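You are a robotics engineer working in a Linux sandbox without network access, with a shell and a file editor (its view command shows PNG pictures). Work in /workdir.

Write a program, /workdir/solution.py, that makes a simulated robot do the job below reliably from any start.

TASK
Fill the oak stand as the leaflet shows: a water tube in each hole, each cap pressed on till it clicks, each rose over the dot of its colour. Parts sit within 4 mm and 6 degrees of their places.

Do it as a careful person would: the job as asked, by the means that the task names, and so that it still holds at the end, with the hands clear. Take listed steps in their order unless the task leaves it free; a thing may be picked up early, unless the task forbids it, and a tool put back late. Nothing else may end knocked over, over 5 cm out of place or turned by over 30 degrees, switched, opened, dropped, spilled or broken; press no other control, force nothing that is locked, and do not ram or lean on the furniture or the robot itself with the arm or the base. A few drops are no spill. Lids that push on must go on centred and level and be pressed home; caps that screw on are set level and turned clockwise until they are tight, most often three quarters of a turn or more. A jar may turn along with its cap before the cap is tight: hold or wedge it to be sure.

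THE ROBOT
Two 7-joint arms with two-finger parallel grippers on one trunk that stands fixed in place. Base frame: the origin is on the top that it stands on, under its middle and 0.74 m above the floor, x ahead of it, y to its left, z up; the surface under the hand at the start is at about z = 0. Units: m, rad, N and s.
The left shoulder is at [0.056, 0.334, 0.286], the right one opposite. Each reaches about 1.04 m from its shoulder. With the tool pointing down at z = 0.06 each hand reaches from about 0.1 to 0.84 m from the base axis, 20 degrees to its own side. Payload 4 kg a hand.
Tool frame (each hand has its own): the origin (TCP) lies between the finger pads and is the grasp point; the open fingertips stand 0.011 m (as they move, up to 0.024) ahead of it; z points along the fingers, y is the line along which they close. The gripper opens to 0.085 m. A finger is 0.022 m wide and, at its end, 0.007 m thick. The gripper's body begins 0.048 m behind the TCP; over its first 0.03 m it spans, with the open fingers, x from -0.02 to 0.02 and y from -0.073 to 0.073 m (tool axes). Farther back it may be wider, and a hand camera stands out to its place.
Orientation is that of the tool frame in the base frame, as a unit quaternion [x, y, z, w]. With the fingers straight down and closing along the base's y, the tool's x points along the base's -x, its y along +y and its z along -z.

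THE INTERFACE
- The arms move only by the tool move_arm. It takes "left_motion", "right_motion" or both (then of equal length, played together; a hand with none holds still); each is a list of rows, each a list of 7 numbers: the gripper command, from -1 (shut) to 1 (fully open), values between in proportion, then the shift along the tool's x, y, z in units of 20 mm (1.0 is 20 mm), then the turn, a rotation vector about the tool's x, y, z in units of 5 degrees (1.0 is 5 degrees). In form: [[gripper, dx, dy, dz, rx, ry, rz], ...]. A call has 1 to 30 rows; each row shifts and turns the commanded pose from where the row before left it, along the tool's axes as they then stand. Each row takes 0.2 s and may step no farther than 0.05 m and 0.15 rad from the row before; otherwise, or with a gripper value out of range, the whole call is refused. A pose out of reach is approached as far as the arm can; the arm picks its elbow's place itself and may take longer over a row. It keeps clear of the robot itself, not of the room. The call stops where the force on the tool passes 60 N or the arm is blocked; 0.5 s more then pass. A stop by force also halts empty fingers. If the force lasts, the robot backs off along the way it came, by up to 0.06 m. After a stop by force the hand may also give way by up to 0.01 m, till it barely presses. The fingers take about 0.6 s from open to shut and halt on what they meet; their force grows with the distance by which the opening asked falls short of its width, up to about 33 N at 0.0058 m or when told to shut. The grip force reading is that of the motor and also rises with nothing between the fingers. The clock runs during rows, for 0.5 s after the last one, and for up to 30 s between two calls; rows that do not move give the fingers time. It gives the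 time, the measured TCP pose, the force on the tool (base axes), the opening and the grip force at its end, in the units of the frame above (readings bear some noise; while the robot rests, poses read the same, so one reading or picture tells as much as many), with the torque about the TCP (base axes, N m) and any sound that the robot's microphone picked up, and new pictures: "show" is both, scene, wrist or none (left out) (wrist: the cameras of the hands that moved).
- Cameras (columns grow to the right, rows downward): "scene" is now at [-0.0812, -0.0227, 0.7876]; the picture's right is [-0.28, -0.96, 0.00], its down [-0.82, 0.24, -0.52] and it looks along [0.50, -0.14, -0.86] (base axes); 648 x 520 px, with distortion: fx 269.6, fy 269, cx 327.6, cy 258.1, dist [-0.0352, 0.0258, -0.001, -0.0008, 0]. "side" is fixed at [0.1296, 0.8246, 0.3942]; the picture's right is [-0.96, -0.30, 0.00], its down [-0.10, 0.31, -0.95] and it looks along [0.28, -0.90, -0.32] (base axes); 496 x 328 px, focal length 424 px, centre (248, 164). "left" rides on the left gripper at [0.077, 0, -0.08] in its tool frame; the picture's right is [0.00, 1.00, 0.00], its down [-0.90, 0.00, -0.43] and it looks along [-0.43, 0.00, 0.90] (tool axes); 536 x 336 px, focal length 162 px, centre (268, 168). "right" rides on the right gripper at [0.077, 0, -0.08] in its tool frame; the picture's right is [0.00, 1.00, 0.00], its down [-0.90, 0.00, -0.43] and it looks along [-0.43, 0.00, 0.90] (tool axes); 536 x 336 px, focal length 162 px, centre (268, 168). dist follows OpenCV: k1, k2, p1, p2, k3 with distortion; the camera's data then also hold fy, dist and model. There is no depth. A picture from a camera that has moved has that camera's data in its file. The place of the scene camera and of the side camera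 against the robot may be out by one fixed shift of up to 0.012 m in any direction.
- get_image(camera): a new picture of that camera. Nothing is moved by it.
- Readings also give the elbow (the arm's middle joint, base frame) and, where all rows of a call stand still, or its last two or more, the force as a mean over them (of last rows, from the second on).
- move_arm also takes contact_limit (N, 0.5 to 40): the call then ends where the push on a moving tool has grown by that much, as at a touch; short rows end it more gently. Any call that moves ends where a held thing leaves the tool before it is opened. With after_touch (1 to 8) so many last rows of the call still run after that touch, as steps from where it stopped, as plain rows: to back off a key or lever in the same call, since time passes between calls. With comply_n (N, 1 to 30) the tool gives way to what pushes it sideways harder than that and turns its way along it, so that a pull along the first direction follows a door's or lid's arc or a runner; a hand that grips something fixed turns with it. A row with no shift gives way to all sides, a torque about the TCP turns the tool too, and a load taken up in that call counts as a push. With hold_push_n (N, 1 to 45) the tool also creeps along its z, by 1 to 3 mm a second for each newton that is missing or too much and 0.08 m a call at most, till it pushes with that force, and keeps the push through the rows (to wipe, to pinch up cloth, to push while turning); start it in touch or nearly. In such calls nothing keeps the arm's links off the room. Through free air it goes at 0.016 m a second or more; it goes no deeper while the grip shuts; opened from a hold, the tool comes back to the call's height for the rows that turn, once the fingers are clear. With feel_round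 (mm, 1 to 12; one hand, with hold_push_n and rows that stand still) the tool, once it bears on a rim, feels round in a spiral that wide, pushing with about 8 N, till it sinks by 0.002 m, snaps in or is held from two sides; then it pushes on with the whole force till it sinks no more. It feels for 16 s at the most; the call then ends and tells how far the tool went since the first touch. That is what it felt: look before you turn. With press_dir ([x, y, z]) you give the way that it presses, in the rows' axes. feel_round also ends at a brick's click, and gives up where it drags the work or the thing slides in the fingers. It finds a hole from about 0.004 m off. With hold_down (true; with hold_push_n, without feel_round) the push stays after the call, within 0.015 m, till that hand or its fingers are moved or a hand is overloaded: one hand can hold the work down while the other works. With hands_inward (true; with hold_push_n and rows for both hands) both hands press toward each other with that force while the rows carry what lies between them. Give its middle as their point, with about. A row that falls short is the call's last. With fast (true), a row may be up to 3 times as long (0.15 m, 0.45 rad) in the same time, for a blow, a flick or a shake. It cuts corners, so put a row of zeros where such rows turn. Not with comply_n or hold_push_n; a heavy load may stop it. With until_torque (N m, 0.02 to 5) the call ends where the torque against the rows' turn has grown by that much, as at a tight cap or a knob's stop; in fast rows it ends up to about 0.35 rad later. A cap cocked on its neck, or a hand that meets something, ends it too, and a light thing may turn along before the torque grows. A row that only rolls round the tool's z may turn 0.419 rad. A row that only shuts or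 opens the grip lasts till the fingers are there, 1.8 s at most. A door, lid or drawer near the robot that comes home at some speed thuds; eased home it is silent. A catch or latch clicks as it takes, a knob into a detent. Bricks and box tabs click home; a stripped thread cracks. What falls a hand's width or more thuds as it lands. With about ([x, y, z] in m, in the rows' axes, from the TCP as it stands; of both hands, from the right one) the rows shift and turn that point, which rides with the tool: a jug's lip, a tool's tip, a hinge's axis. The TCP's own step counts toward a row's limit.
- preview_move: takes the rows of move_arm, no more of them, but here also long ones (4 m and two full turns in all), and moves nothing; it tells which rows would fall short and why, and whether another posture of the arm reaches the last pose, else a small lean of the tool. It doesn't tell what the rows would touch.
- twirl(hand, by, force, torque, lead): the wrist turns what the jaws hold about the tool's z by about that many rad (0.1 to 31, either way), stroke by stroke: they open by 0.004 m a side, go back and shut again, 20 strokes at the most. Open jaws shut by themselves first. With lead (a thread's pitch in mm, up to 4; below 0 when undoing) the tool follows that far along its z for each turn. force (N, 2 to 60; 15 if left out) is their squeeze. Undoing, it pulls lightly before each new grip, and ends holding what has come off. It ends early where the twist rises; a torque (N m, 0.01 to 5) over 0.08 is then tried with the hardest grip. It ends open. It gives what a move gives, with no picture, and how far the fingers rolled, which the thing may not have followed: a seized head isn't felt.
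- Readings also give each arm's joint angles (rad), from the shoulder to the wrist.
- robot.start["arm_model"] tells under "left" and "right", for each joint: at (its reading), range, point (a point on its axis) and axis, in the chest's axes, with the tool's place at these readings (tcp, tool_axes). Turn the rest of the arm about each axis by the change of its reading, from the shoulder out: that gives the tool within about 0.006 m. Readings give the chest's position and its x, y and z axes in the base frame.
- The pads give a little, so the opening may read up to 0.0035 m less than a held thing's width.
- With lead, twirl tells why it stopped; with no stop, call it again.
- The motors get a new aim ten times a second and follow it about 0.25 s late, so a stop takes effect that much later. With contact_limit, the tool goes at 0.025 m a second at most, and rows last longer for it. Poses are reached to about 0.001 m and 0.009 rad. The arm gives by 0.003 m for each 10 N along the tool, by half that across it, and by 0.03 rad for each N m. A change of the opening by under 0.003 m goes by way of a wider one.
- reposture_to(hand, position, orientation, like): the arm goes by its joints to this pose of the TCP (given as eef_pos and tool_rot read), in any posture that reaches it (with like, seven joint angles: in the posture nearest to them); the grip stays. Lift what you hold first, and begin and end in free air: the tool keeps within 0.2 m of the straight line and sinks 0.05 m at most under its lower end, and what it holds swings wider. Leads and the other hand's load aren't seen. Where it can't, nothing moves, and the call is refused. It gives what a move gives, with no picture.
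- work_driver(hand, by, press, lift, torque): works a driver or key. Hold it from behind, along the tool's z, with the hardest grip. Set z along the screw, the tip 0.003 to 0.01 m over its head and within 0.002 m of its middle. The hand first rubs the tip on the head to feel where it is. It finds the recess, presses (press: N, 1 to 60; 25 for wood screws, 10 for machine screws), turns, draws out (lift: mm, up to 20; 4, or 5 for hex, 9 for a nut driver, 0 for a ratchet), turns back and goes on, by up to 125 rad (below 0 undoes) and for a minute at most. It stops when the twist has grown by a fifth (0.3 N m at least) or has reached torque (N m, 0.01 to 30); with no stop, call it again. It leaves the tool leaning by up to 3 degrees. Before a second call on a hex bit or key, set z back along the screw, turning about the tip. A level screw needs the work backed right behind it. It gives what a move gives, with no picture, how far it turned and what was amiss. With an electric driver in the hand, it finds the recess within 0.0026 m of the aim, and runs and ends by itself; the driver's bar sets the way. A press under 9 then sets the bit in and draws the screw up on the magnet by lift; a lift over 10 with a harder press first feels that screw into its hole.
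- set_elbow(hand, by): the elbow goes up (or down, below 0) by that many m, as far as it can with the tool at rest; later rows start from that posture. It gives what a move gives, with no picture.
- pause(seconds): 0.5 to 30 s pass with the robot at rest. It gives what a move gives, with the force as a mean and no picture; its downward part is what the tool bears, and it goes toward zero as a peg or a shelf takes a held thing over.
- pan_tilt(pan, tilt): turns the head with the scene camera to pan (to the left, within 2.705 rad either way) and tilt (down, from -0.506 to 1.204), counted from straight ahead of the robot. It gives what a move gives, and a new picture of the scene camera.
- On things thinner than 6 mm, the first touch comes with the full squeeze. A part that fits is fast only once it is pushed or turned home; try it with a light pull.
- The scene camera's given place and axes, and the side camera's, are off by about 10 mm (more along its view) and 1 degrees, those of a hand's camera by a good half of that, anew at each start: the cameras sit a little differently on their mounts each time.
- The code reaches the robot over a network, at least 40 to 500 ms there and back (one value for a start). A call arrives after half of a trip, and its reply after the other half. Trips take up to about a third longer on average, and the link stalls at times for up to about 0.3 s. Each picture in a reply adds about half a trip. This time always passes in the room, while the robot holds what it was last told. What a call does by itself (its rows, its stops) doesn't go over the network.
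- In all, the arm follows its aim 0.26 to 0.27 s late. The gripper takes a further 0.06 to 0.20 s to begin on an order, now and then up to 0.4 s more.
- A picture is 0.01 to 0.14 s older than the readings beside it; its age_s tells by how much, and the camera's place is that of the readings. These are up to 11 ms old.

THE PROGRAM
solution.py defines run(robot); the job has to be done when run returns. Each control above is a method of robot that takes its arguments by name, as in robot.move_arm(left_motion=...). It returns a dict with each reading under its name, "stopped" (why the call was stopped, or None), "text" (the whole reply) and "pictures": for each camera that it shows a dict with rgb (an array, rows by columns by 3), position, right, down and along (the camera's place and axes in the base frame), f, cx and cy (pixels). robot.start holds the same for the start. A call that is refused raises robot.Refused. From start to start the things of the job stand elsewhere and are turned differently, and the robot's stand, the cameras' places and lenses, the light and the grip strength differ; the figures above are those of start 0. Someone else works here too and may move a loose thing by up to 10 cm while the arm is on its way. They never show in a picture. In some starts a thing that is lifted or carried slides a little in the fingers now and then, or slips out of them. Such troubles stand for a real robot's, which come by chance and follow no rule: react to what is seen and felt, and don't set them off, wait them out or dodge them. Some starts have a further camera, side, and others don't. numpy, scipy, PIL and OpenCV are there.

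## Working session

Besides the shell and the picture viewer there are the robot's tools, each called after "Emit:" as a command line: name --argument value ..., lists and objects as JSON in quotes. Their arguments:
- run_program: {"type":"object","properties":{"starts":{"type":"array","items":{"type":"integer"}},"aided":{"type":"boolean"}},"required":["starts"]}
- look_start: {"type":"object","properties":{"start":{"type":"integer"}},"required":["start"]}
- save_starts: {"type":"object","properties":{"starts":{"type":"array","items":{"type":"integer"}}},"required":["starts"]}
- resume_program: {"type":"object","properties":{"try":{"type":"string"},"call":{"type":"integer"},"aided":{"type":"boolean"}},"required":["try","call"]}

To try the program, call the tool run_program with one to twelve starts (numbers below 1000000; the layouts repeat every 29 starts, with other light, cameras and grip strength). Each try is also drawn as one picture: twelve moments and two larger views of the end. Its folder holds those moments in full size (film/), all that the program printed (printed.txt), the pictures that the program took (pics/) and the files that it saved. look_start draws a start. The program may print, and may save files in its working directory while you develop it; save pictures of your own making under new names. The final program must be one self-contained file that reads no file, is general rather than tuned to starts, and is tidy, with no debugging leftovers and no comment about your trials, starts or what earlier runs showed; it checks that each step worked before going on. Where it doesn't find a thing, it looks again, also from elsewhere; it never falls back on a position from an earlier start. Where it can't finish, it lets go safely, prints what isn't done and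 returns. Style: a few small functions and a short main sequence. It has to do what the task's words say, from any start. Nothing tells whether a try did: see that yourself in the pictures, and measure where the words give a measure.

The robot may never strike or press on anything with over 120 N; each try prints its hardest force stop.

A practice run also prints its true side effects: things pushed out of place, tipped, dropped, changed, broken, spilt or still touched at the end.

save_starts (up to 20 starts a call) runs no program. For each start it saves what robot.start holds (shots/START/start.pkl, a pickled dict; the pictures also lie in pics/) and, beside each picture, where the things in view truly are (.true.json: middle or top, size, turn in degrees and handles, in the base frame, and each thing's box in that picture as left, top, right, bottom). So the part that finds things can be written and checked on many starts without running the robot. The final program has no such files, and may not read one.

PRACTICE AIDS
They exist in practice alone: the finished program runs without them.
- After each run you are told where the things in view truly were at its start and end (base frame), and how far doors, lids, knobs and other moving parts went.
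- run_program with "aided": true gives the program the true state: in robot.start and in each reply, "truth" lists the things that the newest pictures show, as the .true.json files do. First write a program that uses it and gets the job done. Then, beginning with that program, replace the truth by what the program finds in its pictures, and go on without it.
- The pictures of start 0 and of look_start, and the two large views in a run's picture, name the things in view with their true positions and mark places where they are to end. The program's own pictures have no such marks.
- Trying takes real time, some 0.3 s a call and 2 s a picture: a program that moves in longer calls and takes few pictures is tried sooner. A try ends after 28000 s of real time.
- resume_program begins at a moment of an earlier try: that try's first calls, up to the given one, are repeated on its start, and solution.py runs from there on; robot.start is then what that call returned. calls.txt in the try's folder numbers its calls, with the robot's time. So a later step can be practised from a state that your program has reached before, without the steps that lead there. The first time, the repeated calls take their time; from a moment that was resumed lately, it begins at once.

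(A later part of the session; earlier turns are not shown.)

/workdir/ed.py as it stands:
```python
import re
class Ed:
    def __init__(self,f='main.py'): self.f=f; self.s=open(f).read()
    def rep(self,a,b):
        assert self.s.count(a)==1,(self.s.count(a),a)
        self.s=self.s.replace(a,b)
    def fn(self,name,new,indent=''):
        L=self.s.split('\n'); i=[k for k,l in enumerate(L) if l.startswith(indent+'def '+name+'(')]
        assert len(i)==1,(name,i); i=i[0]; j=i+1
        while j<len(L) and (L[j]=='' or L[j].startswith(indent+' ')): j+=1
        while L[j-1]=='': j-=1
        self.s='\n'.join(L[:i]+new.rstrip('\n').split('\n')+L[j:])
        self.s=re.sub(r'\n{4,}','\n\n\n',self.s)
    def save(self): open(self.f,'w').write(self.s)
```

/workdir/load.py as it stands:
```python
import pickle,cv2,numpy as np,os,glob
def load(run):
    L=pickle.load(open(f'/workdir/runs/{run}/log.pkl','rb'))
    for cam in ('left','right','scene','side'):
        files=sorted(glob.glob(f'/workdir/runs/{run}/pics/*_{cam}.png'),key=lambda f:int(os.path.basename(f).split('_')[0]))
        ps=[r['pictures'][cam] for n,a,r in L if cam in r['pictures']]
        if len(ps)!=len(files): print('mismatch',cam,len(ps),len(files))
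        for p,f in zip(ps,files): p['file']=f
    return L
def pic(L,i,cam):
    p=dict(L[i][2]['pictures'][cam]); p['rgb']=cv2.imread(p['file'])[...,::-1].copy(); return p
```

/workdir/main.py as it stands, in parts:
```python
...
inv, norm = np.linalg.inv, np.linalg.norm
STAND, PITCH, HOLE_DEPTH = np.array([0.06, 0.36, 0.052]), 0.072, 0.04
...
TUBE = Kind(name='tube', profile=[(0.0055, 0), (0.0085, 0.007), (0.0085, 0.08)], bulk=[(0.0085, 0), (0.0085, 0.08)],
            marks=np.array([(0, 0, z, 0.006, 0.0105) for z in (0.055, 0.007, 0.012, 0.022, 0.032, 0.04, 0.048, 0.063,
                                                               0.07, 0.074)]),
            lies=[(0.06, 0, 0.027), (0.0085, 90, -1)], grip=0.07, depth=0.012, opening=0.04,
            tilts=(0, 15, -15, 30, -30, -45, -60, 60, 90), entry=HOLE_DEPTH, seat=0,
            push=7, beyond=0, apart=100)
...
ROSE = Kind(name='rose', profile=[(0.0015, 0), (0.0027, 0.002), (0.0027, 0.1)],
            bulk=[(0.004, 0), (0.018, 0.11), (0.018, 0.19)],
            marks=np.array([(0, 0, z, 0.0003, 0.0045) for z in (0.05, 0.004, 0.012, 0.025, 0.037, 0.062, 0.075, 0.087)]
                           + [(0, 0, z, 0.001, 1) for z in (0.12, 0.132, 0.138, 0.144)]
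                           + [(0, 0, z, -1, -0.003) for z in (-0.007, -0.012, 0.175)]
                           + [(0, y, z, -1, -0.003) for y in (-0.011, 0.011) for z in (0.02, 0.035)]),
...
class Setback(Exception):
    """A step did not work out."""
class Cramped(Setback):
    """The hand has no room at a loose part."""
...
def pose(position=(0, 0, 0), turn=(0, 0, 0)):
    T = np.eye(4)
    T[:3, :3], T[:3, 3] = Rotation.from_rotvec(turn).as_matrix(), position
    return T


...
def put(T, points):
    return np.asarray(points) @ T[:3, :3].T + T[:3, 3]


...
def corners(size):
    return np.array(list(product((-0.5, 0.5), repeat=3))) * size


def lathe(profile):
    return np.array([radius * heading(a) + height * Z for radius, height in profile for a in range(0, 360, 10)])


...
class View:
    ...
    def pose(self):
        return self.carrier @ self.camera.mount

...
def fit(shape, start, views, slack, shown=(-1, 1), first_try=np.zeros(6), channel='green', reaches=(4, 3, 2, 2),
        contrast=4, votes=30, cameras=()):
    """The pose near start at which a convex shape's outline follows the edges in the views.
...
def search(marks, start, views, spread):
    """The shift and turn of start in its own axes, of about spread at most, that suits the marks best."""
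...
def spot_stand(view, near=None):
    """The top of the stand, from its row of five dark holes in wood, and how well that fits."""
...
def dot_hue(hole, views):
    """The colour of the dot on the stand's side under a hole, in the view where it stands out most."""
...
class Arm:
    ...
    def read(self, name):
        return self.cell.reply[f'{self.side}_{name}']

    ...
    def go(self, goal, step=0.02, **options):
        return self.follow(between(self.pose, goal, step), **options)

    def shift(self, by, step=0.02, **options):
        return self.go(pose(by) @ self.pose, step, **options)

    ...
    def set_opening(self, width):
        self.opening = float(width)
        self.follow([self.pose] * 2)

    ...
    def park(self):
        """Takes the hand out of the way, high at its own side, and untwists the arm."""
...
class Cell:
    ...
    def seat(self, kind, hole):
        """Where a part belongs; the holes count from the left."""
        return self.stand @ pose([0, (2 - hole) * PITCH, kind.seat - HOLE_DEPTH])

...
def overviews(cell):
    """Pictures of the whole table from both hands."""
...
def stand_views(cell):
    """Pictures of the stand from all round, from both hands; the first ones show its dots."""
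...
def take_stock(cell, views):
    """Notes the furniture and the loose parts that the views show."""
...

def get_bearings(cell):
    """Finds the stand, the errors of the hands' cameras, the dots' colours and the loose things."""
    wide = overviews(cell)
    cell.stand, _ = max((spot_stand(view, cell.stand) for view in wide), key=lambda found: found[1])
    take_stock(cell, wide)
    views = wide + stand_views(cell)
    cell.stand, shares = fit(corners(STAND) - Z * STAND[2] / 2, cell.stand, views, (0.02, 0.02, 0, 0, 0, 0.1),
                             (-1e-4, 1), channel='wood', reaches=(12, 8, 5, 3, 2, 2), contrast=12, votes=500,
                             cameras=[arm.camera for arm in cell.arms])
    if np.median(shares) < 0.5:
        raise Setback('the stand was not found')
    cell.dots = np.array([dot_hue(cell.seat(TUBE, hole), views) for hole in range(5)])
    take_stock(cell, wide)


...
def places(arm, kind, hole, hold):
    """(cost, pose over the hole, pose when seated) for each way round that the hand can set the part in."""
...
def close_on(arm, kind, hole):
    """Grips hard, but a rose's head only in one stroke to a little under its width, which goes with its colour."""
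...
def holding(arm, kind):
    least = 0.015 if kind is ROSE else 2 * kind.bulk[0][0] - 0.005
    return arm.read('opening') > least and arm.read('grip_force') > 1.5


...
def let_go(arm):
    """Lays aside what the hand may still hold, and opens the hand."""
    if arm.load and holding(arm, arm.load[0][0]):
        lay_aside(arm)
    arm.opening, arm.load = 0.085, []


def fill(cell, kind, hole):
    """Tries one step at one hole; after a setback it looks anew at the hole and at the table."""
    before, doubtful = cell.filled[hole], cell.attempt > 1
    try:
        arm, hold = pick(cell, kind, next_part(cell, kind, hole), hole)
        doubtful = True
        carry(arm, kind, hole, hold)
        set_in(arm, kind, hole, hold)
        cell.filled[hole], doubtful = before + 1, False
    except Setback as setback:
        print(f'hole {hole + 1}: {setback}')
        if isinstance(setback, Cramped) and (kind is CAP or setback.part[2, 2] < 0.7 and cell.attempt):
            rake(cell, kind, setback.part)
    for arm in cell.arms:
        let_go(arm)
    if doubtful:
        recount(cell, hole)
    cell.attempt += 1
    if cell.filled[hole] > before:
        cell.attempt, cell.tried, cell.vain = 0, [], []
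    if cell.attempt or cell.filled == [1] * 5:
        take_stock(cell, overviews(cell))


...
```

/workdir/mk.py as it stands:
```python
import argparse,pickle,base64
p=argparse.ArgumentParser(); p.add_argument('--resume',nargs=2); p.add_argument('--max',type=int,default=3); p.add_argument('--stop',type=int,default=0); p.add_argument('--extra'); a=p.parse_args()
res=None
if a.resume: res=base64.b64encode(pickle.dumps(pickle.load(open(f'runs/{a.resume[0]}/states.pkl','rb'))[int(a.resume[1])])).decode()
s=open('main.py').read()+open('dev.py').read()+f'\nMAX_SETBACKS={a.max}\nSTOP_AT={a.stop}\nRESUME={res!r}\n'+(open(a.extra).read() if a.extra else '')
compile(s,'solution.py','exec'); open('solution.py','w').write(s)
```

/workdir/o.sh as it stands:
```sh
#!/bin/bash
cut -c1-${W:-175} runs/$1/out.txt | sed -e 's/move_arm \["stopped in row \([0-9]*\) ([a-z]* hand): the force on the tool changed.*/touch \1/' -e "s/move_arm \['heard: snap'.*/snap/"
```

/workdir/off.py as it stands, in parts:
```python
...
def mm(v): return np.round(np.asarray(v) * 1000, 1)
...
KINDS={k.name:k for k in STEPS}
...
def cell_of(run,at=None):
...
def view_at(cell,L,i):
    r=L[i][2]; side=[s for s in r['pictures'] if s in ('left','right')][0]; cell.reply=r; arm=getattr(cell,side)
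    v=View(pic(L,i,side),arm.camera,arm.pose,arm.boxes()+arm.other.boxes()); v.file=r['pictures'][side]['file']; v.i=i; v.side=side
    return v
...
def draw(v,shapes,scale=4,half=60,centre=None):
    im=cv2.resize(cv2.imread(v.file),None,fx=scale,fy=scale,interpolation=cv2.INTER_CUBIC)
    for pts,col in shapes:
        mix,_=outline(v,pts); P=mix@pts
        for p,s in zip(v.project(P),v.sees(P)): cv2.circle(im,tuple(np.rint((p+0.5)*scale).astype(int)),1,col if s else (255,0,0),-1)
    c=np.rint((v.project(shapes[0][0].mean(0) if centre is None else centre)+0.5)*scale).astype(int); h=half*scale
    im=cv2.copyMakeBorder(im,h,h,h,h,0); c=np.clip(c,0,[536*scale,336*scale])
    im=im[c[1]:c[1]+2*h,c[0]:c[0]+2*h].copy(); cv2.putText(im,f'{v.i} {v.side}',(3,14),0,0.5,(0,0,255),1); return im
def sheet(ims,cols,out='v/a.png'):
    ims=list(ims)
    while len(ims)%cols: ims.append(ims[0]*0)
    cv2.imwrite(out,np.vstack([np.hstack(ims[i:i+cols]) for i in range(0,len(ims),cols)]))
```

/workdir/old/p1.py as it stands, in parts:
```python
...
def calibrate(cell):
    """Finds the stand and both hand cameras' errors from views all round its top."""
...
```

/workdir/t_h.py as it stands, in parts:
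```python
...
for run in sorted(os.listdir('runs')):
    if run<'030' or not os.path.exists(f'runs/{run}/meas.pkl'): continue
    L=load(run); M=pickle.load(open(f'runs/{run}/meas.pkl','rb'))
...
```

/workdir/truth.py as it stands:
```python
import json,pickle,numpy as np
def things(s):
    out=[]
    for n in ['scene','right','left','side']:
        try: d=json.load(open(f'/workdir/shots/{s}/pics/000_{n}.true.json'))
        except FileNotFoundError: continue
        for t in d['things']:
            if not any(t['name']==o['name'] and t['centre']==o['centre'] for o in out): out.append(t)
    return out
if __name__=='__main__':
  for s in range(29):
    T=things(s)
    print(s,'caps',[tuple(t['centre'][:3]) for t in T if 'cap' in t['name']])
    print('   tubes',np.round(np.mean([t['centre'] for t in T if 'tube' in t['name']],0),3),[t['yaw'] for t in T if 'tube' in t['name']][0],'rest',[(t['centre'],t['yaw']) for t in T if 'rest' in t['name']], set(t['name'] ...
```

View /workdir/runs/045_start297/film.png

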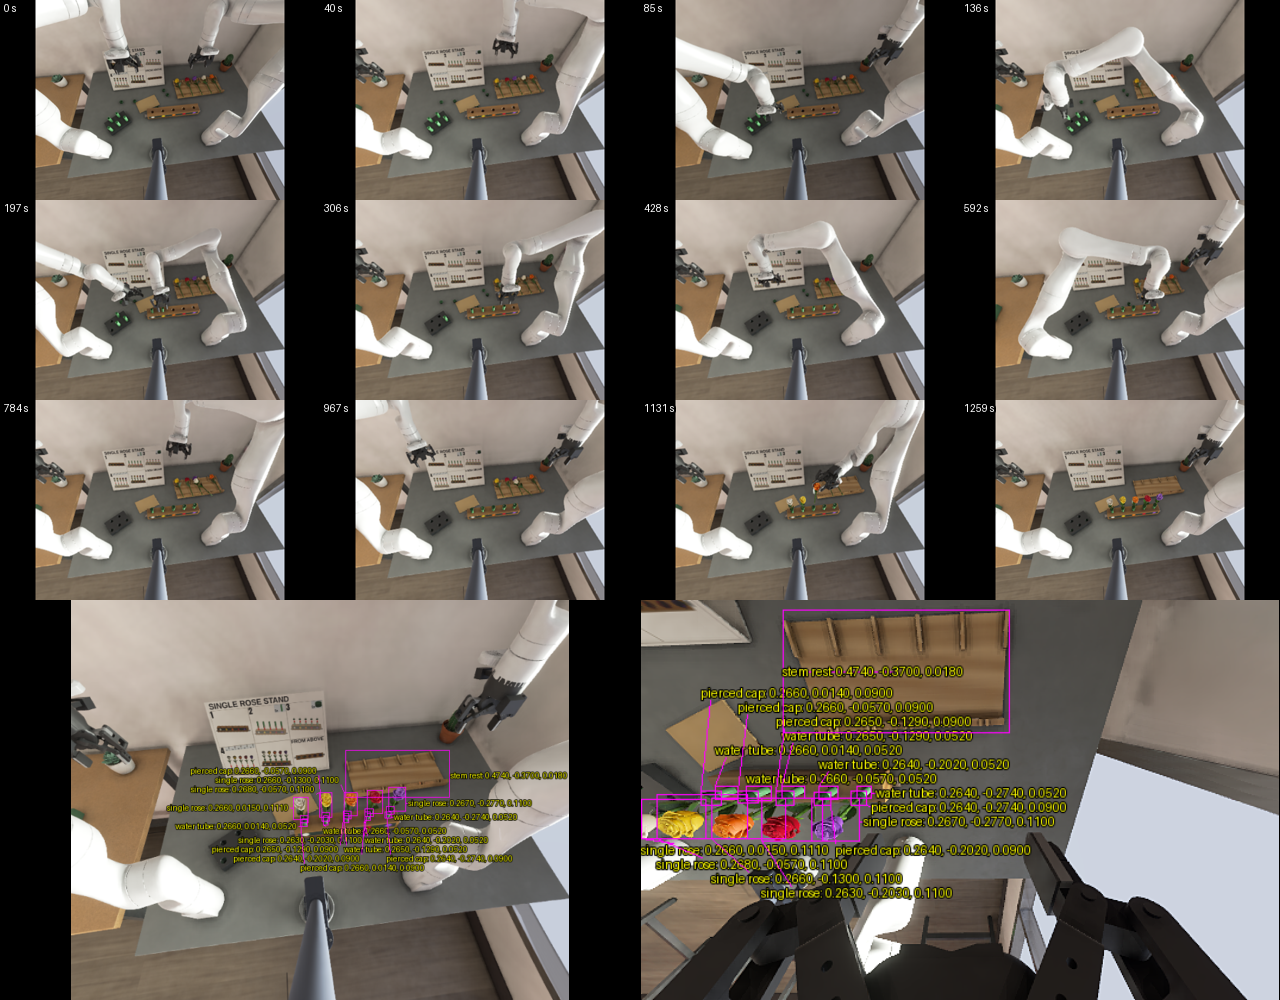

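```bash
cd /workdir && W=210 ./o.sh 045_start297 | awk '($1>=283 && $1<=293) || ($1>=398 && $1<=590)' | grep -v "seated\|hollow\|watch"; python3 - <<'E'
import re,os,collections
D=collections.defaultdict(list)
for run in sorted(os.listdir('runs')):
    f=f'runs/{run}/out.txt'
    if run<'036' or not os.path.exists(f): continue
    for l in open(f):
        if 'PICK' in l: k=l.split()[2:4]
        if '  closed' in l: D[k[1]].append(tuple(map(float,l.split()[2:5])))
for k in sorted(D): print(k,sorted(x[2] for x in D[k]))
E
```

```text
283 PICK cap 2 right (0, 0) [312.5 -25.    1.5] lean 0.0@0 t=465
284   measure cap [315.6 -22.7   1.5] lean 0.0@0 moved [3.1 2.3 0. ] turned 0.0 [0.96] 
292 SETBACK the cap did not come up
400 PICK rose 0 right (0, -90) [ 377.7 -451.    32.1] lean 93.5@4 t=662
401   measure rose [ 374.3 -447.3   32.2] lean 93.5@2 moved [ 0.   2.1 -3.2] turned 2.1 [1.] 
404   measure rose [ 374.4 -447.1   32.2] lean 93.5@2 moved [0.  0.4 0.1] turned 0.2 [0.97 0.99] 
408   closed 39.1 41.8 11.3
409   picked 41.8 11.6
411     . move_arm ['heard: thud', 'stopped in row 6 (right hand): the held thing left the tool; the commanded pose is now the measured one']
411 SETBACK the rose did not get to the stand
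421   measure tube [265.4  13.4  10.6] lean 0.9@33 moved [ 0.6 -0.5 -1.4] turned 0.9 [0.66] 
421 RECOUNT [2, 2, 2, 2, 2]
443 STOCK 6 r[465, -297, 26]3/0.02 r[457, -216, 26]1/0.14 r[430, -402, 34]0/0.30 r[475, -517, 26]2/0.13 r[460, -320, 52]2/0.14
443 STATE [2, 2, 2, 2, 2] t=727 cpu 78
443 SETBACK there is no room at the rose
447 RAKE [ 356.5 -455.5    4.5] lean 72.0@36 
469 STOCK 6 r[475, -517, 26]2/0.15 r[464, -216, 26]1/0.10 r[462, -298, 26]3/0.03 r[433, -400, 34]0/0.24 r[442, -373, 26]2/0.44
469 STATE [2, 2, 2, 2, 2] t=787 cpu 99
472 PICK rose 0 right (0, -75) [ 363.6 -458.1    4.5] lean 72.0@40 t=818
473   measure rose [ 358.8 -453.     4.4] lean 72.0@36 moved [-0.   3.7 -0.5] turned 3.7 [1.] 
476   measure rose [ 358.  -451.    18.1] lean 74.0@36 moved [-11.2   1.9   4.7] turned 2.0 [1.   0.98] 
484   closed 36.1 36.3 0.2
486 SETBACK the rose did not come up
496   measure tube [265.3  13.6  10.3] lean 0.9@20 moved [ 0.5 -0.3 -1.7] turned 0.9 [0.6] 
496   measure tube [265.4  14.3  16.4] lean 1.4@-173 moved [-0.1  0.2  4.4] turned 1.4 [0.66] 
496 RECOUNT [2, 2, 2, 2, 2]
518 STOCK 6 r[464, -216, 26]1/0.12 r[465, -298, 26]3/0.02 r[438, -395, 34]0/0.26 r[475, -517, 26]2/0.14 r[442, -370, 15]0/0.28
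518 STATE [2, 2, 2, 2, 2] t=887 cpu 120
521 PICK rose 0 right (0, -75) [ 368.6 -453.1    4.5] lean 72.0@40 t=917
522   measure rose [ 357.6 -454.1    1.6] lean 72.0@37 moved [-0.   3.7 -9.6] turned 3.0 [1.] 
525   measure rose [ 356.  -451.9   19.4] lean 74.2@36 moved [-15.    2.4   5.5] turned 2.2 [1.   0.98] 
533   closed 36.1 36.6 0.4
535 SETBACK the rose did not come up
546   measure tube [265.4  13.4  10.6] lean 1.1@24 moved [ 0.6 -0.5 -1.4] turned 1.1 [0.64] 
546 RECOUNT [2, 2, 2, 2, 2]
568 STOCK 6 r[457, -216, 26]1/0.12 r[462, -300, 26]3/0.03 r[475, -517, 26]2/0.14 r[435, -392, 34]0/0.25 r[450, -368, 15]4/0.43
568 STATE [2, 2, 2, 2, 2] t=989 cpu 140
571 PICK rose 0 right (0, -90) [ 366.1 -450.6    4.5] lean 72.0@40 t=1018
572   measure rose [ 358.2 -454.8    1.7] lean 72.0@38 moved [ 0.   0.4 -9.2] turned 1.7 [1.] 
575   measure rose [ 358.3 -455.     1.7] lean 72.0@40 moved [ 0.   0.8 -0. ] turned 1.2 [0.78 0.65] 
579   closed 39.1 40.9 8.4
580   picked 39.6 4.2
582   carried [272.    3.4 309.5] cam -131 39.6 4.9 [ 0.   0.7 -0.2  2.  -1.1  1.6 -0.4]
586   measure rose [261.3  -8.8 143.2] lean 8.3@88 moved [ 3.2  1.  -0. ] turned 8.3 [1.   0.91] 
589   measure rose [264.8  14.2 144.5] lean 0.2@-28 moved [ 0.2 -0.5  3.2] turned 0.3 [0.99 0.98] 
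0 [0.2, 0.4, 5.1, 6.7, 7.9, 8.4, 8.7, 9.3, 9.8, 9.9, 10.0, 10.0, 10.1, 10.2, 10.2, 10.8, 10.8, 11.3, 11.5, 11.5, 11.7, 12.2, 12.6, 12.6, 13.4, 14.3, 14.4]
1 [6.8, 6.9, 7.3, 9.1, 9.2, 9.4, 9.4, 9.6, 9.8, 9.9, 10.2, 10.2, 11.2, 11.6, 11.7, 11.9, 11.9, 12.0, 12.7, 12.9, 13.6, 13.9, 14.5, 14.8]
2 [6.1, 6.3, 7.8, 7.8, 7.9, 8.2, 8.2, 8.3, 8.3, 8.4, 8.6, 8.8, 9.2, 9.3, 9.6, 9.7, 10.1, 10.2, 10.6, 11.7, 12.2, 12.3, 12.4, 14.2]
3 [5.5, 7.7, 7.8, 7.9, 7.9, 8.0, 8.5, 8.5, 8.7, 8.9, 9.2, 9.5, 9.5, 9.7, 10.0, 10.0, 10.0, 10.4, 10.6, 11.4]
4 [6.7, 6.9, 7.3, 7.4, 7.4, 7.5, 7.5, 7.7, 7.9, 8.2, 8.2, 8.3, 8.3, 8.8, 8.9, 10.4, 12.8, 13.8]
```

```bash
cd /workdir && cat > t_z.py <<'E'
from off import *
import sys
run=sys.argv[1]; L=load(run); M=pickle.load(open(f'runs/{run}/meas.pkl','rb'))
want=[int(a) for a in sys.argv[2:]]; ims=[]
for name,guess,ids,slack,pivot,shown,r in M:
    if ids[-1] in want:
        cell=cell_of(run,ids[-1]); k=KINDS[name]
        for i in ids:
            v=view_at(cell,L,i); ims.append(draw(v,[(put(r[0],lathe(k.profile)),(0,0,255)),(put(r[0],lathe([(0.018,0.155),(0.018,0.185)])),(0,255,255))],3,140,put(r[0],Z*0.1)))
sheet(ims,2)
E
python3 t_z.py 045_start297 476 575; python3 - <<'E'
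from off import *
L=load('045_start297')
for i in list(range(284,293))+list(range(476,487))+list(range(575,581)):
    n,a,r=L[i]
    if n!='preview_move': print(i,mm(r['right_eef_pos']),r['right_opening'],r['right_grip_force'],r['right_force'])
E
```

```text
284 [383.  -25.4 128. ] 0.0846 0.1 [-0.4, 0.2, -0.4]
286 [316.2 -22.5  62.8] 0.0401 0.1 [0.4, -0.6, 0.9]
287 [316.4 -22.3  62.7] 0.0401 0.1 [-0.2, -0.1, 0.3]
288 [315.2 -22.3  57.4] 0.0401 0.0 [-0.3, 0.2, 0.0]
289 [314.9 -22.3  26.8] 0.0401 0.0 [0.1, 0.5, 0.0]
290 [314.9 -22.3  26.9] 0.0 30.3 [-0.6, 0.2, 0.3]
291 [314.9 -22.4  26.8] 0.04 0.0 [0.1, -0.7, -0.2]
292 [314.7 -22.8  86.4] 0.04 0.2 [-0.1, 0.0, 0.3]
476 [ 488.9 -360.4  101.9] 0.0524 0.0 [-1.1, -0.1, 0.8]
477 [ 488.8 -357.5  106.7] 0.0524 0.0 [-0.2, 0.3, 0.2]
478 [ 488.2 -357.6   75.6] 0.0524 0.1 [-0.4, 0.4, 1.0]
479 [ 488.5 -357.5   76.1] 0.0524 0.0 [1.3, -0.2, 0.2]
480 [ 488.5 -357.5   76. ] 0.0389 0.0 [0.8, 0.3, 0.9]
481 [ 488.5 -357.5   76. ] 0.0525 0.0 [-0.2, 0.6, -0.6]
482 [ 488.5 -357.6   76. ] 0.0374 0.4 [-0.5, 0.0, 0.5]
483 [ 488.5 -357.5   75.9] 0.0524 0.0 [0.1, 0.0, 0.4]
484 [ 488.7 -357.4   76.1] 0.0363 0.2 [-0.3, -0.4, 0.2]
485 [ 488.7 -357.4   76. ] 0.0524 0.0 [0.4, 0.3, -0.5]
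486 [ 488.7 -356.7  135.8] 0.0524 0.1 [0.2, 0.0, -0.4]
575 [ 481.5 -359.3   98.6] 0.0526 0.0 [-0.8, 0.7, -0.2]
576 [ 479.6 -355.3   94.5] 0.0526 0.1 [-0.3, 0.2, 0.0]
577 [ 478.5 -355.6   64.5] 0.0526 1.3 [0.2, -0.3, 0.7]
578 [ 478.4 -355.5   64.4] 0.0526 0.1 [0.2, -0.9, 0.8]
579 [ 478.5 -355.7   65.4] 0.0409 8.4 [0.5, -0.5, 1.7]
580 [ 478.8 -355.5  124.3] 0.0396 4.2 [0.7, 0.2, -0.6]
```

View /workdir/v/a.png

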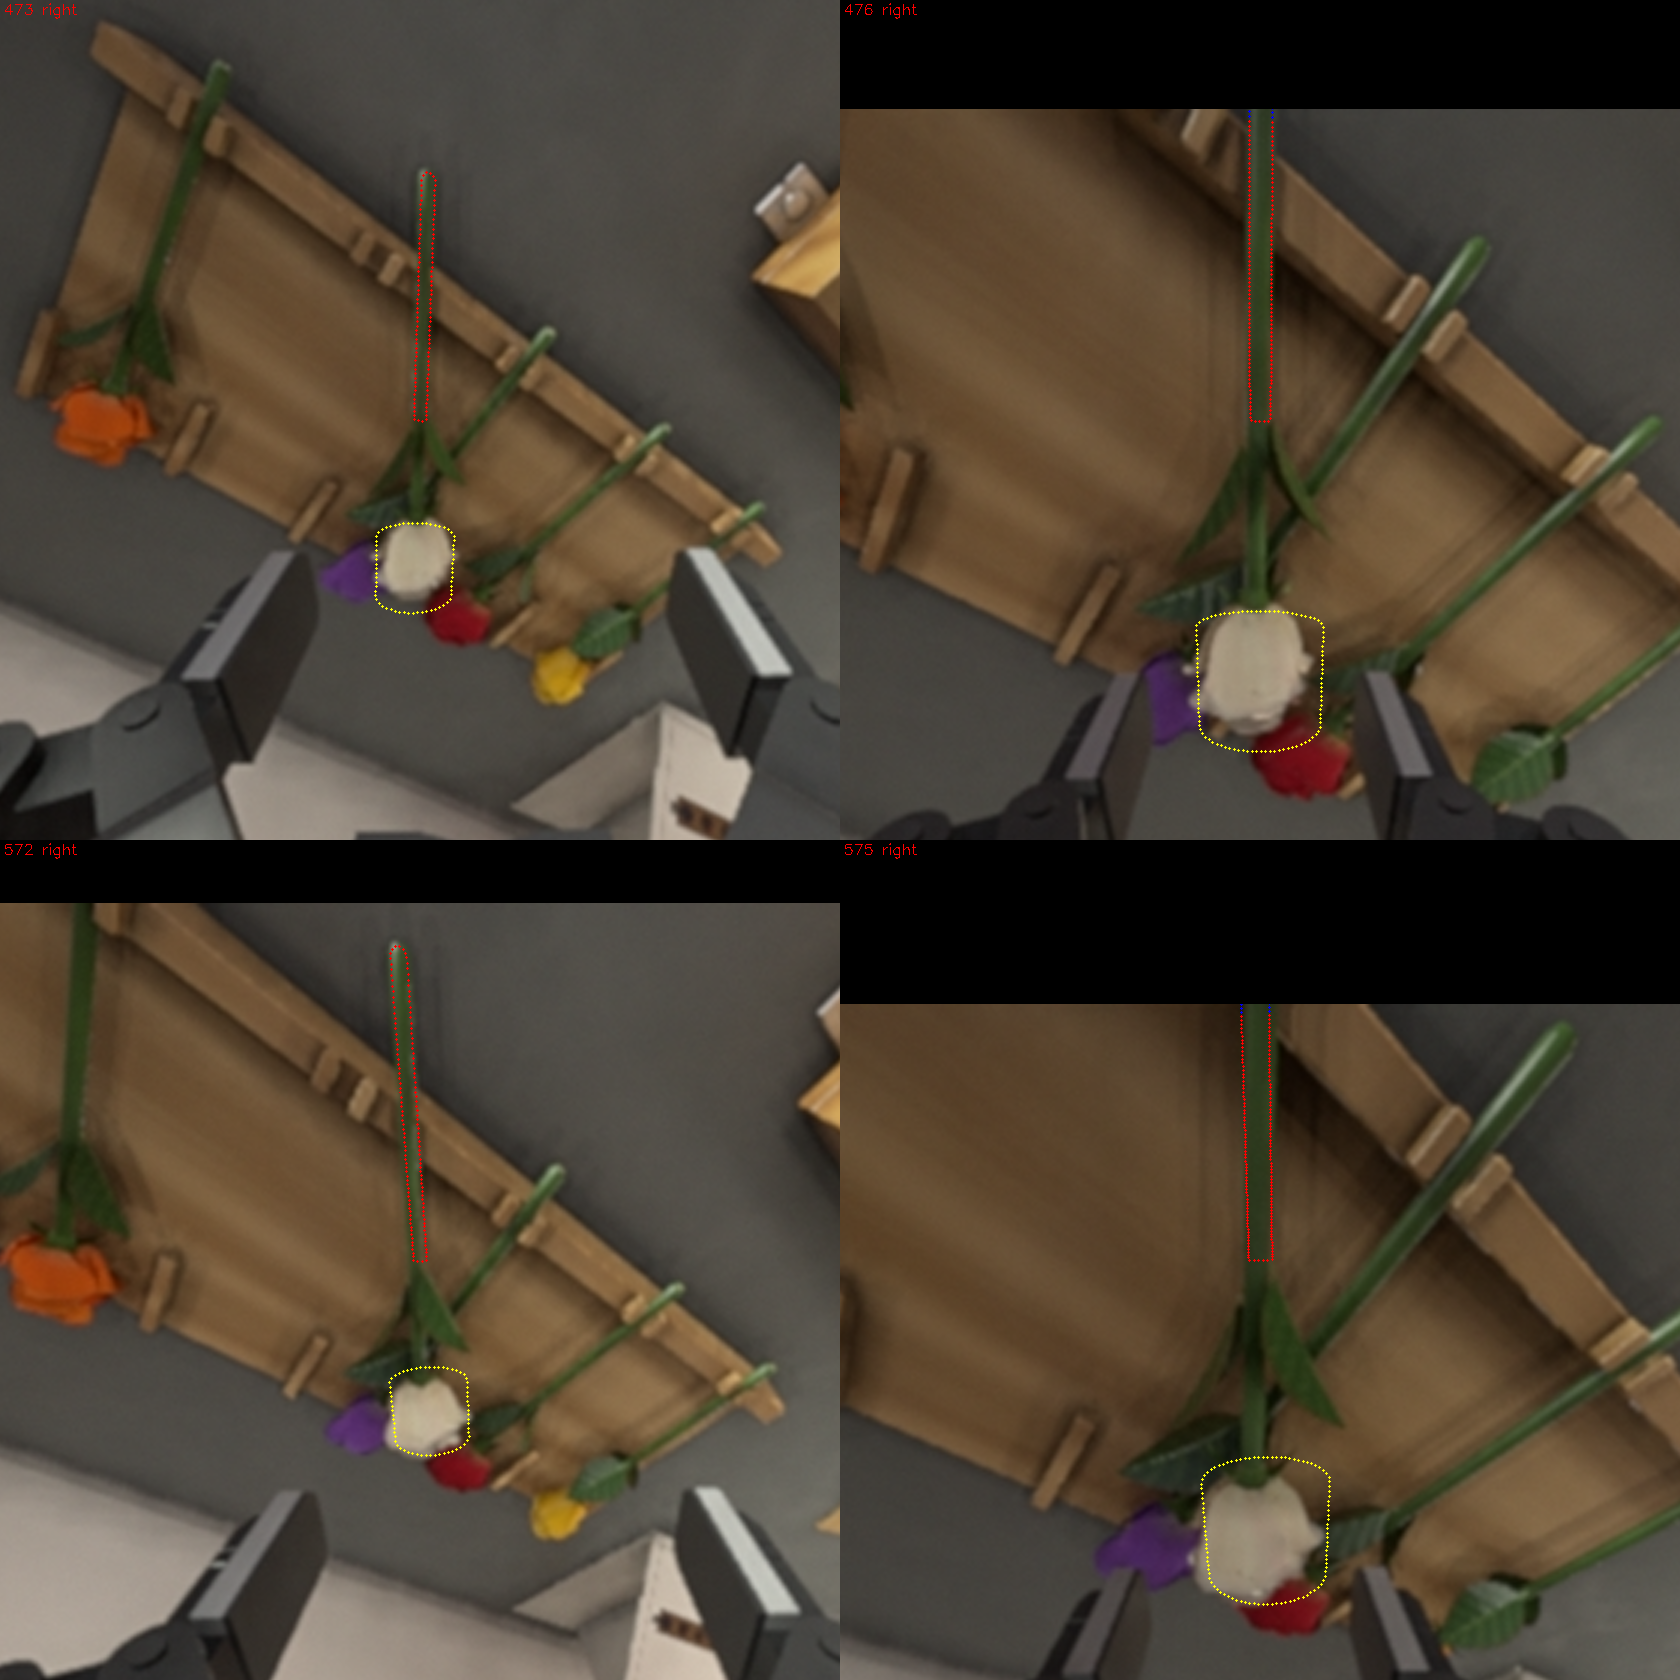

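```bash
cd /workdir && python3 - <<'E'
import re,os
for run in sorted(os.listdir('runs')):
    f=f'runs/{run}/out.txt'
    if not os.path.exists(f): continue
    L=open(f).read().split('\n'); n=0; drops=any('DROPPED' in l for l in L); ev=[]; slides=0; pick=''
    for l in L:
        if 'PICK' in l: pick=' '.join(l.split()[:5]); n+=1
        if 'picked' in l: pick+=' '+' '.join(l.split()[2:])
        if 'left the tool' in l or 'slipped' in l or 'did not come up' in l: ev.append((pick,l.split()[0],re.sub('.*(row \d+|slipped|come up).*',r'\1',l)))
        m=re.search(r'measure (\w+) \[\s*\S+\s+\S+\s+(\S+)\s*\].*turned (\S+)',l)
        if m and float(m.group(2))>80 and float(m.group(3))>8: slides+=1
    if ev and not drops: print(run,n,slides,ev)
E
cat drop.py
```

```text
020_start0 41 9 [('287 PICK cap 0 right 23.1 32.7', '296', 'row 9'), ('1223 PICK rose 0 right', '1264', 'come up'), ('1290 PICK rose 1 left', '1327', 'come up'), ('1351 PICK rose 1 left', '1390', 'come up'), ('1415 PICK rose 1 left', '1452', 'come up'), ('1508 PICK rose 1 left', '1547', 'come up'), ('1601 PICK rose 4 right', '1638', 'come up'), ('1695 PICK rose 4 right', '1734', 'come up'), ('1760 PICK rose 4 right', '1797', 'come up'), ('1823 PICK rose 4 right', '1860', 'come up'), ('1886 PICK rose 4 right', '1923', 'come up')]
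021_start3 12 0 [('458 PICK rose 0 right', '471', 'row 2')]
022_start14 15 0 [('346 PICK rose 0 right', '357', 'row 2'), ('346 PICK rose 0 right', '359', 'row 2'), ('346 PICK rose 0 right 40.9 6.0', '372', 'row 2')]
023_start14 6 0 [('4 PICK rose 0 right', '17', 'row 2'), ('42 PICK rose 1 right', '56', 'row 2'), ('156 PICK rose 4 right', '175', 'row 5'), ('156 PICK rose 4 right', '175', 'come up')]
025_start1 17 2 [('717 PICK rose 4 right', '740', 'come up'), ('765 PICK rose 4 right', '778', 'row 2'), ('765 PICK rose 4 right', '782', 'row 2')]
025_start15 15 0 [('376 PICK rose 0 right', '390', 'row 2'), ('376 PICK rose 0 right', '394', 'row 2'), ('460 PICK rose 2 right', '476', 'row 2'), ('499 PICK rose 3 right', '514', 'row 2'), ('499 PICK rose 3 right', '518', 'row 2')]
025_start8 12 0 [('299 PICK cap 2 right', '307', 'come up')]
028_start14 0 0 [('', '8', 'row 2'), ('', '12', 'row 2'), ('', '159', 'row 2'), ('', '161', 'row 2'), ('', '163', 'row 2'), ('', '165', 'row 2')]
028_start15 0 0 [('', '26', 'row 2'), ('', '28', 'row 2'), ('', '159', 'row 2')]
042_start341 17 0 [('2412 PICK rose 0 right 42.5 8.9', '2423', 'row 5')]
045_start297 19 2 [('283 PICK cap 2 right', '292', 'come up'), ('400 PICK rose 0 right 41.8 11.6', '411', 'row 6'), ('472 PICK rose 0 right', '486', 'come up'), ('521 PICK rose 0 right', '535', 'come up')]

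DROPS = {('tube', 4): 0.45, ('rose', 0): 0.7, ('rose', 2): 0.45}
_carry = carry
def carry(arm, kind, hole, hold):
    share = DROPS.pop((kind.name, hole), None)
    if share is None: return _carry(arm, kind, hole, hold)
    paths = (arm.route(over, [seated]) for _, over, seated in places(arm, kind, hole, hold)[:12])
    path = next((path for path in paths if path), None)
    k = max(int(len(path) * share), 1)
    arm.follow(path[:k])
    if kind is TUBE: arm.go(arm.pose @ pose(turn=Y * (0.35 if arm.pose[2, 0] < 0 else -0.35)))
    arm.opening = 0.06; arm.follow([arm.pose] * 2)
    say('DROPPED', mm(arm.pose[:3, 3]))
    raise Setback('dropped on purpose')

TIPS = {1: 0.021, 4: -0.021}
_release = release
def release(arm, kind, hole, hold):
    _release(arm, kind, hole, hold)
    if kind is ROSE and hole in TIPS:
        by = arm.pose[:3, 1] * TIPS.pop(hole)
        arm.shift(by, 0.003); arm.shift(-by, 0.003); say('TIPPED')<stdin>:9: SyntaxWarning: invalid escape sequence '\d'
```

```bash
cd /workdir && cp main.py old/main_045.py && python3 - <<'E'
from ed import Ed
e=Ed()
e.fn('lift','''def descend(arm, height):
    """Goes down gently, and backs off a little at a touch; False if that leaves the hand too high."""
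    if not arm.shift(Z * (height - arm.pose[2, 3]), 0.005, contact_limit=4):
        arm.shift(Z * 0.002)
    return arm.pose[2, 3] - height < 0.007


def lift(arm, kind, hole, part, hand):
    """Goes down to the grip, closes and lifts; gives the part's pose in the hand."""
    arm.go(pose(Z * 0.03) @ hand)
    if not descend(arm, hand[2, 3]):
        arm.shift(Z * 0.05)
        raise Cramped(kind, part)
    close_on(arm, kind, hole)
    if kind is ROSE and not holding(arm, kind):  # it may lie lower than it looked
        arm.set_opening(kind.opening)
        descend(arm, hand[2, 3] - 0.011)
        part = pose(Z * (arm.pose[2, 3] - hand[2, 3])) @ part
        close_on(arm, kind, hole)
    hold = inv(arm.pose) @ part
    hold[1, 3] -= put(hold, Z * kind.grip)[1]
    if not holding(arm, kind):
        arm.set_opening(kind.opening)
    arm.load, arm.taken_at, arm.cell.clicked = [(kind, hold)], arm.pose, False
    arm.shift(Z * 0.06, 0.012)
    if not holding(arm, kind):
        raise Setback(f'the {kind.name} did not come up')
    return hold
''')
e.fn('get_bearings','''def calibrate(cell, views):
    """Finds the stand's exact place and the errors of the hands' cameras; False if the views do not bear it out."""
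    cameras = [arm.camera for arm in cell.arms]
    stand, shares = fit(corners(STAND) - Z * STAND[2] / 2, cell.stand, views, (0.02, 0.02, 0, 0, 0, 0.1), (-1e-4, 1),
                        channel='wood', reaches=(12, 8, 5, 3, 2, 2), contrast=12, votes=500, cameras=cameras)
    if np.median(shares) > 0.5:
        cell.stand = stand
        return True
    for camera in cameras:
        camera.mount = camera.given
    return False


def get_bearings(cell):
    """Finds the stand, the dots' colours and the loose things; if need be it looks again from other places."""
    for cell.attempt in range(3):
        wide, near = overviews(cell), None if cell.attempt else cell.stand
        cell.stand, _ = max((spot_stand(view, near) for view in wide), key=lambda found: found[1])
        take_stock(cell, wide)
        views = wide + stand_views(cell)
        if calibrate(cell, views):
            break
    else:
        raise Setback('the stand was not found')
    cell.attempt, cell.dots = 0, np.array([dot_hue(cell.seat(TUBE, hole), views) for hole in range(5)])
    take_stock(cell, wide)
''')
e.rep('''    except Setback as setback:
        print(f'hole''','''    except (Setback, cell.robot.Refused) as setback:
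        print(f'hole''')
e.rep('''    except Setback as setback:
        print(setback)
    for arm in cell.arms:
        arm.park()
''','''    except (Setback, robot.Refused) as setback:
        print(setback)
    for arm in cell.arms:
        let_go(arm)
        arm.park()
''')
e.save()
E
awk 'length>120' main.py; python3 -m pyflakes main.py 2>&1 | head; python3 mk.py --resume 045_start297 469 --stop 12 --max 4
```

```text
python3.13: No module named pyflakes
```

Emit:
resume_program --try "045_start297" --call 469

```text
start 297: the program ran to its end; ended at 1118 s after 163 calls; force stops 0; side effects: tube rose0 broken; picture: runs/046_start297/film.png
truly, at the start (base frame, m): water tube middle [0.176, 0.286, 0.045], turned -57.0 degrees; single rose middle [0.47, -0.444, 0.027], turned -88.0 degrees; water tube middle [0.206, 0.239, 0.045], turned -57.0 degrees; single rose middle [0.461, -0.217, 0.026], turned -81.0 degrees; water tube middle [0.236, 0.192, 0.045], turned -57.0 degrees; single rose middle [0.472, -0.518, 0.027], turned -86.0 degrees; water tube middle [0.238, 0.293, 0.045], turned -57.0 degrees; single rose middle [0.465, -0.297, 0.027], turned -89.0 degrees; water tube middle [0.268, 0.245, 0.045], turned -57.0 degrees; single rose middle [0.467, -0.37, 0.029], turned -84.0 degrees; pierced cap middle [0.467, -0.09, 0.007], turned -177.0 degrees; pierced cap middle [0.316, -0.023, 0.007], turned 73.0 degrees; pierced cap middle [0.421, -0.113, 0.007], turned 20.0 degrees; pierced cap middle [0.392, 0.142, 0.009], turned 0.0 degrees; pierced cap middle [0.398, 0.244, 0.007], turned 50.0 degrees; stem rest middle [0.474, -0.37, 0.018], turned -88.0 degrees
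truly, at the end (base frame, m): water tube middle [0.266, -0.057, 0.052], turned -27.0 degrees; single rose middle [0.426, -0.306, 0.034], turned 60.0 degrees; water tube middle [0.264, -0.202, 0.052], turned -42.0 degrees; single rose middle [0.461, -0.217, 0.026], turned -81.0 degrees; water tube middle [0.264, -0.274, 0.052], turned -80.0 degrees; single rose middle [0.472, -0.517, 0.027], turned -86.0 degrees; water tube middle [0.266, 0.014, 0.052], turned 20.0 degrees; single rose middle [0.461, -0.291, 0.027], turned -86.0 degrees; water tube middle [0.265, -0.129, 0.052], turned -63.0 degrees; single rose middle [0.454, -0.369, 0.03], turned -82.0 degrees; pierced cap middle [0.265, -0.129, 0.09], turned -176.0 degrees; pierced cap middle [0.264, -0.274, 0.09], turned -128.0 degrees; pierced cap middle [0.264, -0.202, 0.09], turned 22.0 degrees; pierced cap middle [0.266, -0.057, 0.09], turned -5.0 degrees; pierced cap middle [0.266, 0.014, 0.09], turned 51.0 degrees; cork mat middle [0.364, 0.051, 0.002], turned -69.0 degrees
hole 1: the rose did not come up
hole 1: there is no room at the rose
hole 1: there is no room at the rose
hole 1: there is no room at the rose
stopped early
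```

```bash
cd /workdir; W=230 ./o.sh 046_start297 | grep -v "seated\|hollow\|watch"; python3 - <<'E'
from off import *
L=load('046_start297')
for i,(n,a,r) in enumerate(L):
    if n=='preview_move': continue
    for s in ('left','right'):
        if s+'_motion' in a and (r[s+'_eef_pos'][2]<0.12 or 'heard' in r['text']): print(i,s,mm(r[s+'_eef_pos']),'cmd %.1f'%((a[s+'_motion'][-1][0]+1)*42.5),mm(r[s+'_opening']),r[s+'_grip_force'],r[s+'_force'],{k:v for k,v in a.items() if 'motion' not in k},[l[:60] for l in r['text'].split('\n') if 'heard' in l or 'stopped' in l])
E
```

```text
0 STATE [2, 2, 2, 2, 2] t=787 cpu 1
3 PICK rose 0 right (0, -75) [ 363.6 -458.1    4.5] lean 72.0@40 t=797
4   measure rose [ 359.4 -452.7    4.6] lean 72.0@36 moved [0.  3.6 0.1] turned 3.7 [1.] 
7   measure rose [ 358.5 -450.6   19.3] lean 74.5@35 moved [-11.6   2.    5. ] turned 2.5 [1. 1.] 
15   closed 36.1 36.9 1.0
23   closed 36.1 37.1 1.8
24 SETBACK the rose did not come up
34   measure tube [265.4  13.5  10.8] lean 0.8@29 moved [ 0.5 -0.4 -1.2] turned 0.8 [0.62] 
34   measure tube [265.2  14.   10.6] lean 0.6@-28 moved [ 0.3 -0.2 -1.4] turned 0.6 [0.62] 
34 RECOUNT [2, 2, 2, 2, 2]
56 STOCK 6 r[459, -216, 26]1/0.09 r[465, -298, 26]3/0.01 r[467, -364, 26]4/0.08 r[424, -324, 26]0/0.27 r[475, -514, 26]2/0.14
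56 STATE [2, 2, 2, 2, 2] t=875 cpu 21
56 SETBACK there is no room at the rose
59     . touch 8
61 RAKE [ 330.6 -310.6   32.1] lean 93.5@-8 
72   measure tube [265.3  13.5  10.4] lean 1.0@20 moved [ 0.5 -0.5 -1.6] turned 1.0 [0.62] 
72   measure tube [265.2  14.1  10.2] lean 0.9@-36 moved [ 0.3 -0.1 -1.8] turned 0.9 [0.61] 
72 RECOUNT [2, 2, 2, 2, 2]
94 STOCK 6 r[457, -216, 26]1/0.12 r[417, -314, 26]0/0.23 r[454, -364, 26]4/0.07 r[472, -517, 26]2/0.15 r[443, -293, 26]0/0.19
94 STATE [2, 2, 2, 2, 2] t=960 cpu 42
94 SETBACK there is no room at the rose
96 RAKE [ 537.3 -286.5   32.1] lean 93.5@-176 
104   measure tube [265.4  13.5  10.5] lean 0.8@27 moved [ 0.5 -0.4 -1.5] turned 0.8 [0.61] 
104   measure tube [265.3  14.2  10.4] lean 0.7@-65 moved [ 0.3 -0.1 -1.6] turned 0.7 [0.6] 
104 RECOUNT [2, 2, 2, 2, 2]
126 STOCK 6 r[472, -517, 26]2/0.12 r[464, -214, 26]1/0.11 r[454, -366, 26]4/0.09 r[462, -292, 26]3/0.02 r[412, -314, 26]0/0.29
126 STATE [2, 2, 2, 2, 2] t=1033 cpu 66
126 SETBACK there is no room at the rose
129     . touch 9
131 RAKE [ 318.1 -300.6   32.1] lean 93.5@-8 
141   measure tube [265.5  13.3  10.5] lean 0.9@34 moved [ 0.7 -0.6 -1.6] turned 0.9 [0.62] 
141   measure tube [265.3  14.2  10.3] lean 0.8@-66 moved [ 0.3 -0.1 -1.7] turned 0.8 [0.63] 
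141 RECOUNT [2, 2, 2, 2, 2]
163 STOCK 6 r[462, -216, 26]1/0.10 r[421, -305, 26]0/0.24 r[457, -366, 26]4/0.10 r[470, -517, 26]2/0.13 r[443, -293, 26]0/0.13
163 STATE [2, 2, 2, 2, 2] t=1118 cpu 87
163 SETBACK there is no room at the rose
6 right [ 488.7 -359.1  101.7] cmd 52.0 52.4 0.1 [-0.1, 0.1, -0.1] {} []
7 right [ 488.6 -358.9  102.6] cmd 52.0 52.4 0.0 [0.5, -0.2, -0.2] {'show': 'wrist'} []
8 right [ 490.3 -357.   105.7] cmd 52.0 52.4 0.0 [-0.2, 0.1, -0.5] {} []
9 right [ 490.3 -356.9   75.1] cmd 52.0 52.4 0.0 [0.2, 0.9, 0.2] {'contact_limit': 4} []
10 right [ 490.3 -356.9   75.1] cmd 52.0 52.4 0.0 [-0.6, 0.0, -0.4] {} []
11 right [ 490.3 -356.9   75.1] cmd 39.1 39.2 0.0 [-0.5, -0.4, 0.5] {} []
12 right [ 490.3 -356.9   75.1] cmd 52.0 52.1 0.0 [-0.6, 0.0, -0.1] {} []
13 right [ 490.3 -356.9   75.1] cmd 37.6 37.4 0.0 [0.6, 0.9, -0.4] {} []
14 right [ 490.3 -356.9   75.1] cmd 52.0 52.4 0.1 [0.3, 0.2, -1.5] {} []
15 right [ 490.3 -356.9   75.1] cmd 36.1 36.9 1.0 [-0.2, -0.4, 0.5] {} []
16 right [ 490.3 -356.9   75.1] cmd 52.0 52.7 0.1 [-0.1, 0.5, 0.3] {} []
17 right [ 490.5 -356.7   64.4] cmd 52.0 52.7 0.0 [-1.2, 0.2, -0.4] {'contact_limit': 4} []
18 right [ 490.7 -356.7   64.7] cmd 52.0 52.7 0.1 [-0.2, 0.8, -0.1] {} []
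19 right [ 490.3 -356.7   64.1] cmd 39.1 43.4 1.4 [-0.9, -0.7, 0.3] {} []
20 right [ 490.7 -356.7   64.2] cmd 52.0 51.7 0.1 [0.2, 0.1, -0.5] {} []
21 right [ 491.  -356.9   64.7] cmd 37.6 38.4 0.8 [1.0, -1.1, 0.8] {} []
22 right [ 491.1 -355.9   64.7] cmd 52.0 52.1 0.1 [-0.9, -0.1, 0.0] {} []
23 right [ 491.5 -356.3   65.2] cmd 36.1 37.1 1.8 [0.9, -1.6, 2.2] {} []
28 left [319.5 137.1  86.9] cmd 85.0 84.8 0.1 [0.1, 0.1, 0.4] {} []
29 left [319.5 138.1  87. ] cmd 85.0 84.8 0.0 [-0.4, -0.3, 0.9] {'show': 'wrist'} []
33 right [393.2  25.7  81.3] cmd 85.0 84.8 0.1 [0.3, -1.1, 0.3] {} []
34 right [393.1  25.5  81.8] cmd 85.0 84.8 0.0 [0.1, 0.2, -0.8] {'show': 'wrist'} []
58 right [ 496.8 -335.1   96.5] cmd 0.0 0.0 20.5 [-0.8, 0.1, 0.1] {} []
59 right [ 496.6 -334.8   75.7] cmd 0.0 0.0 20.9 [0.1, -0.7, -0.3] {'contact_limit': 3} ['stopped in row 8 (right hand): the force on the tool changed']
60 right [ 447.8 -334.7   65.3] cmd 0.0 0.0 20.3 [1.3, -0.4, 3.0] {'hold_push_n': 4} []
61 right [ 447.6 -333.2  114.9] cmd 0.0 0.0 20.7 [0.4, 0.0, 0.5] {} []
66 left [319.4 136.5  86.7] cmd 85.0 84.8 0.0 [-1.5, 0.4, 0.6] {} []
67 left [319.6 137.   86.8] cmd 85.0 84.8 0.0 [0.1, 0.5, 0.2] {'show': 'wrist'} []
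71 right [393.7  26.4  82.7] cmd 85.0 84.7 0.1 [0.4, 0.2, -0.1] {} []
72 right [393.9  26.1  83.2] cmd 85.0 84.7 0.0 [-0.5, 0.3, 0.4] {'show': 'wrist'} []
98 left [321.7 137.4  88. ] cmd 85.0 84.8 0.0 [1.1, -1.0, 0.8] {} []
99 left [321.8 137.7  88.2] cmd 85.0 84.8 0.2 [0.1, 0.6, -0.1] {'show': 'wrist'} []
103 right [396.1  25.1  82. ] cmd 85.0 85.3 0.1 [0.1, -0.1, -0.1] {} []
104 right [396.1  24.8  82.4] cmd 85.0 85.3 0.1 [-0.1, 0.2, -0.8] {'show': 'wrist'} []
128 right [ 484.1 -323.3   95.9] cmd 0.0 0.0 31.1 [0.0, 0.4, -0.4] {} []
129 right [ 484.4 -322.4   69.8] cmd 0.0 0.0 31.5 [-0.7, -0.2, 1.1] {'contact_limit': 3} ['stopped in row 9 (right hand): the force on the tool changed']
130 right [ 534.2 -322.4   67.7] cmd 0.0 0.0 31.2 [-0.5, 0.3, 0.1] {'hold_push_n': 4} []
131 right [ 535.1 -322.4  118.5] cmd 0.0 0.0 31.6 [-0.6, -0.2, 0.1] {} []
135 left [319.3 136.5  88.3] cmd 85.0 84.8 0.0 [0.3, -0.1, -0.2] {} []
136 left [320.3 136.4  88.2] cmd 85.0 84.8 0.1 [-0.1, 0.0, 0.1] {'show': 'wrist'} []
140 right [393.7  25.5  83.5] cmd 85.0 85.0 0.2 [-0.1, -0.3, -0.5] {} []
141 right [393.3  25.4  83.4] cmd 85.0 85.0 0.1 [0.3, -0.4, 0.2] {'show': 'wrist'} []
```

```bash
cd /workdir && python3 mk.py --resume 045_start297 469 --stop 12 --max 0
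```

```text
(no output)
```

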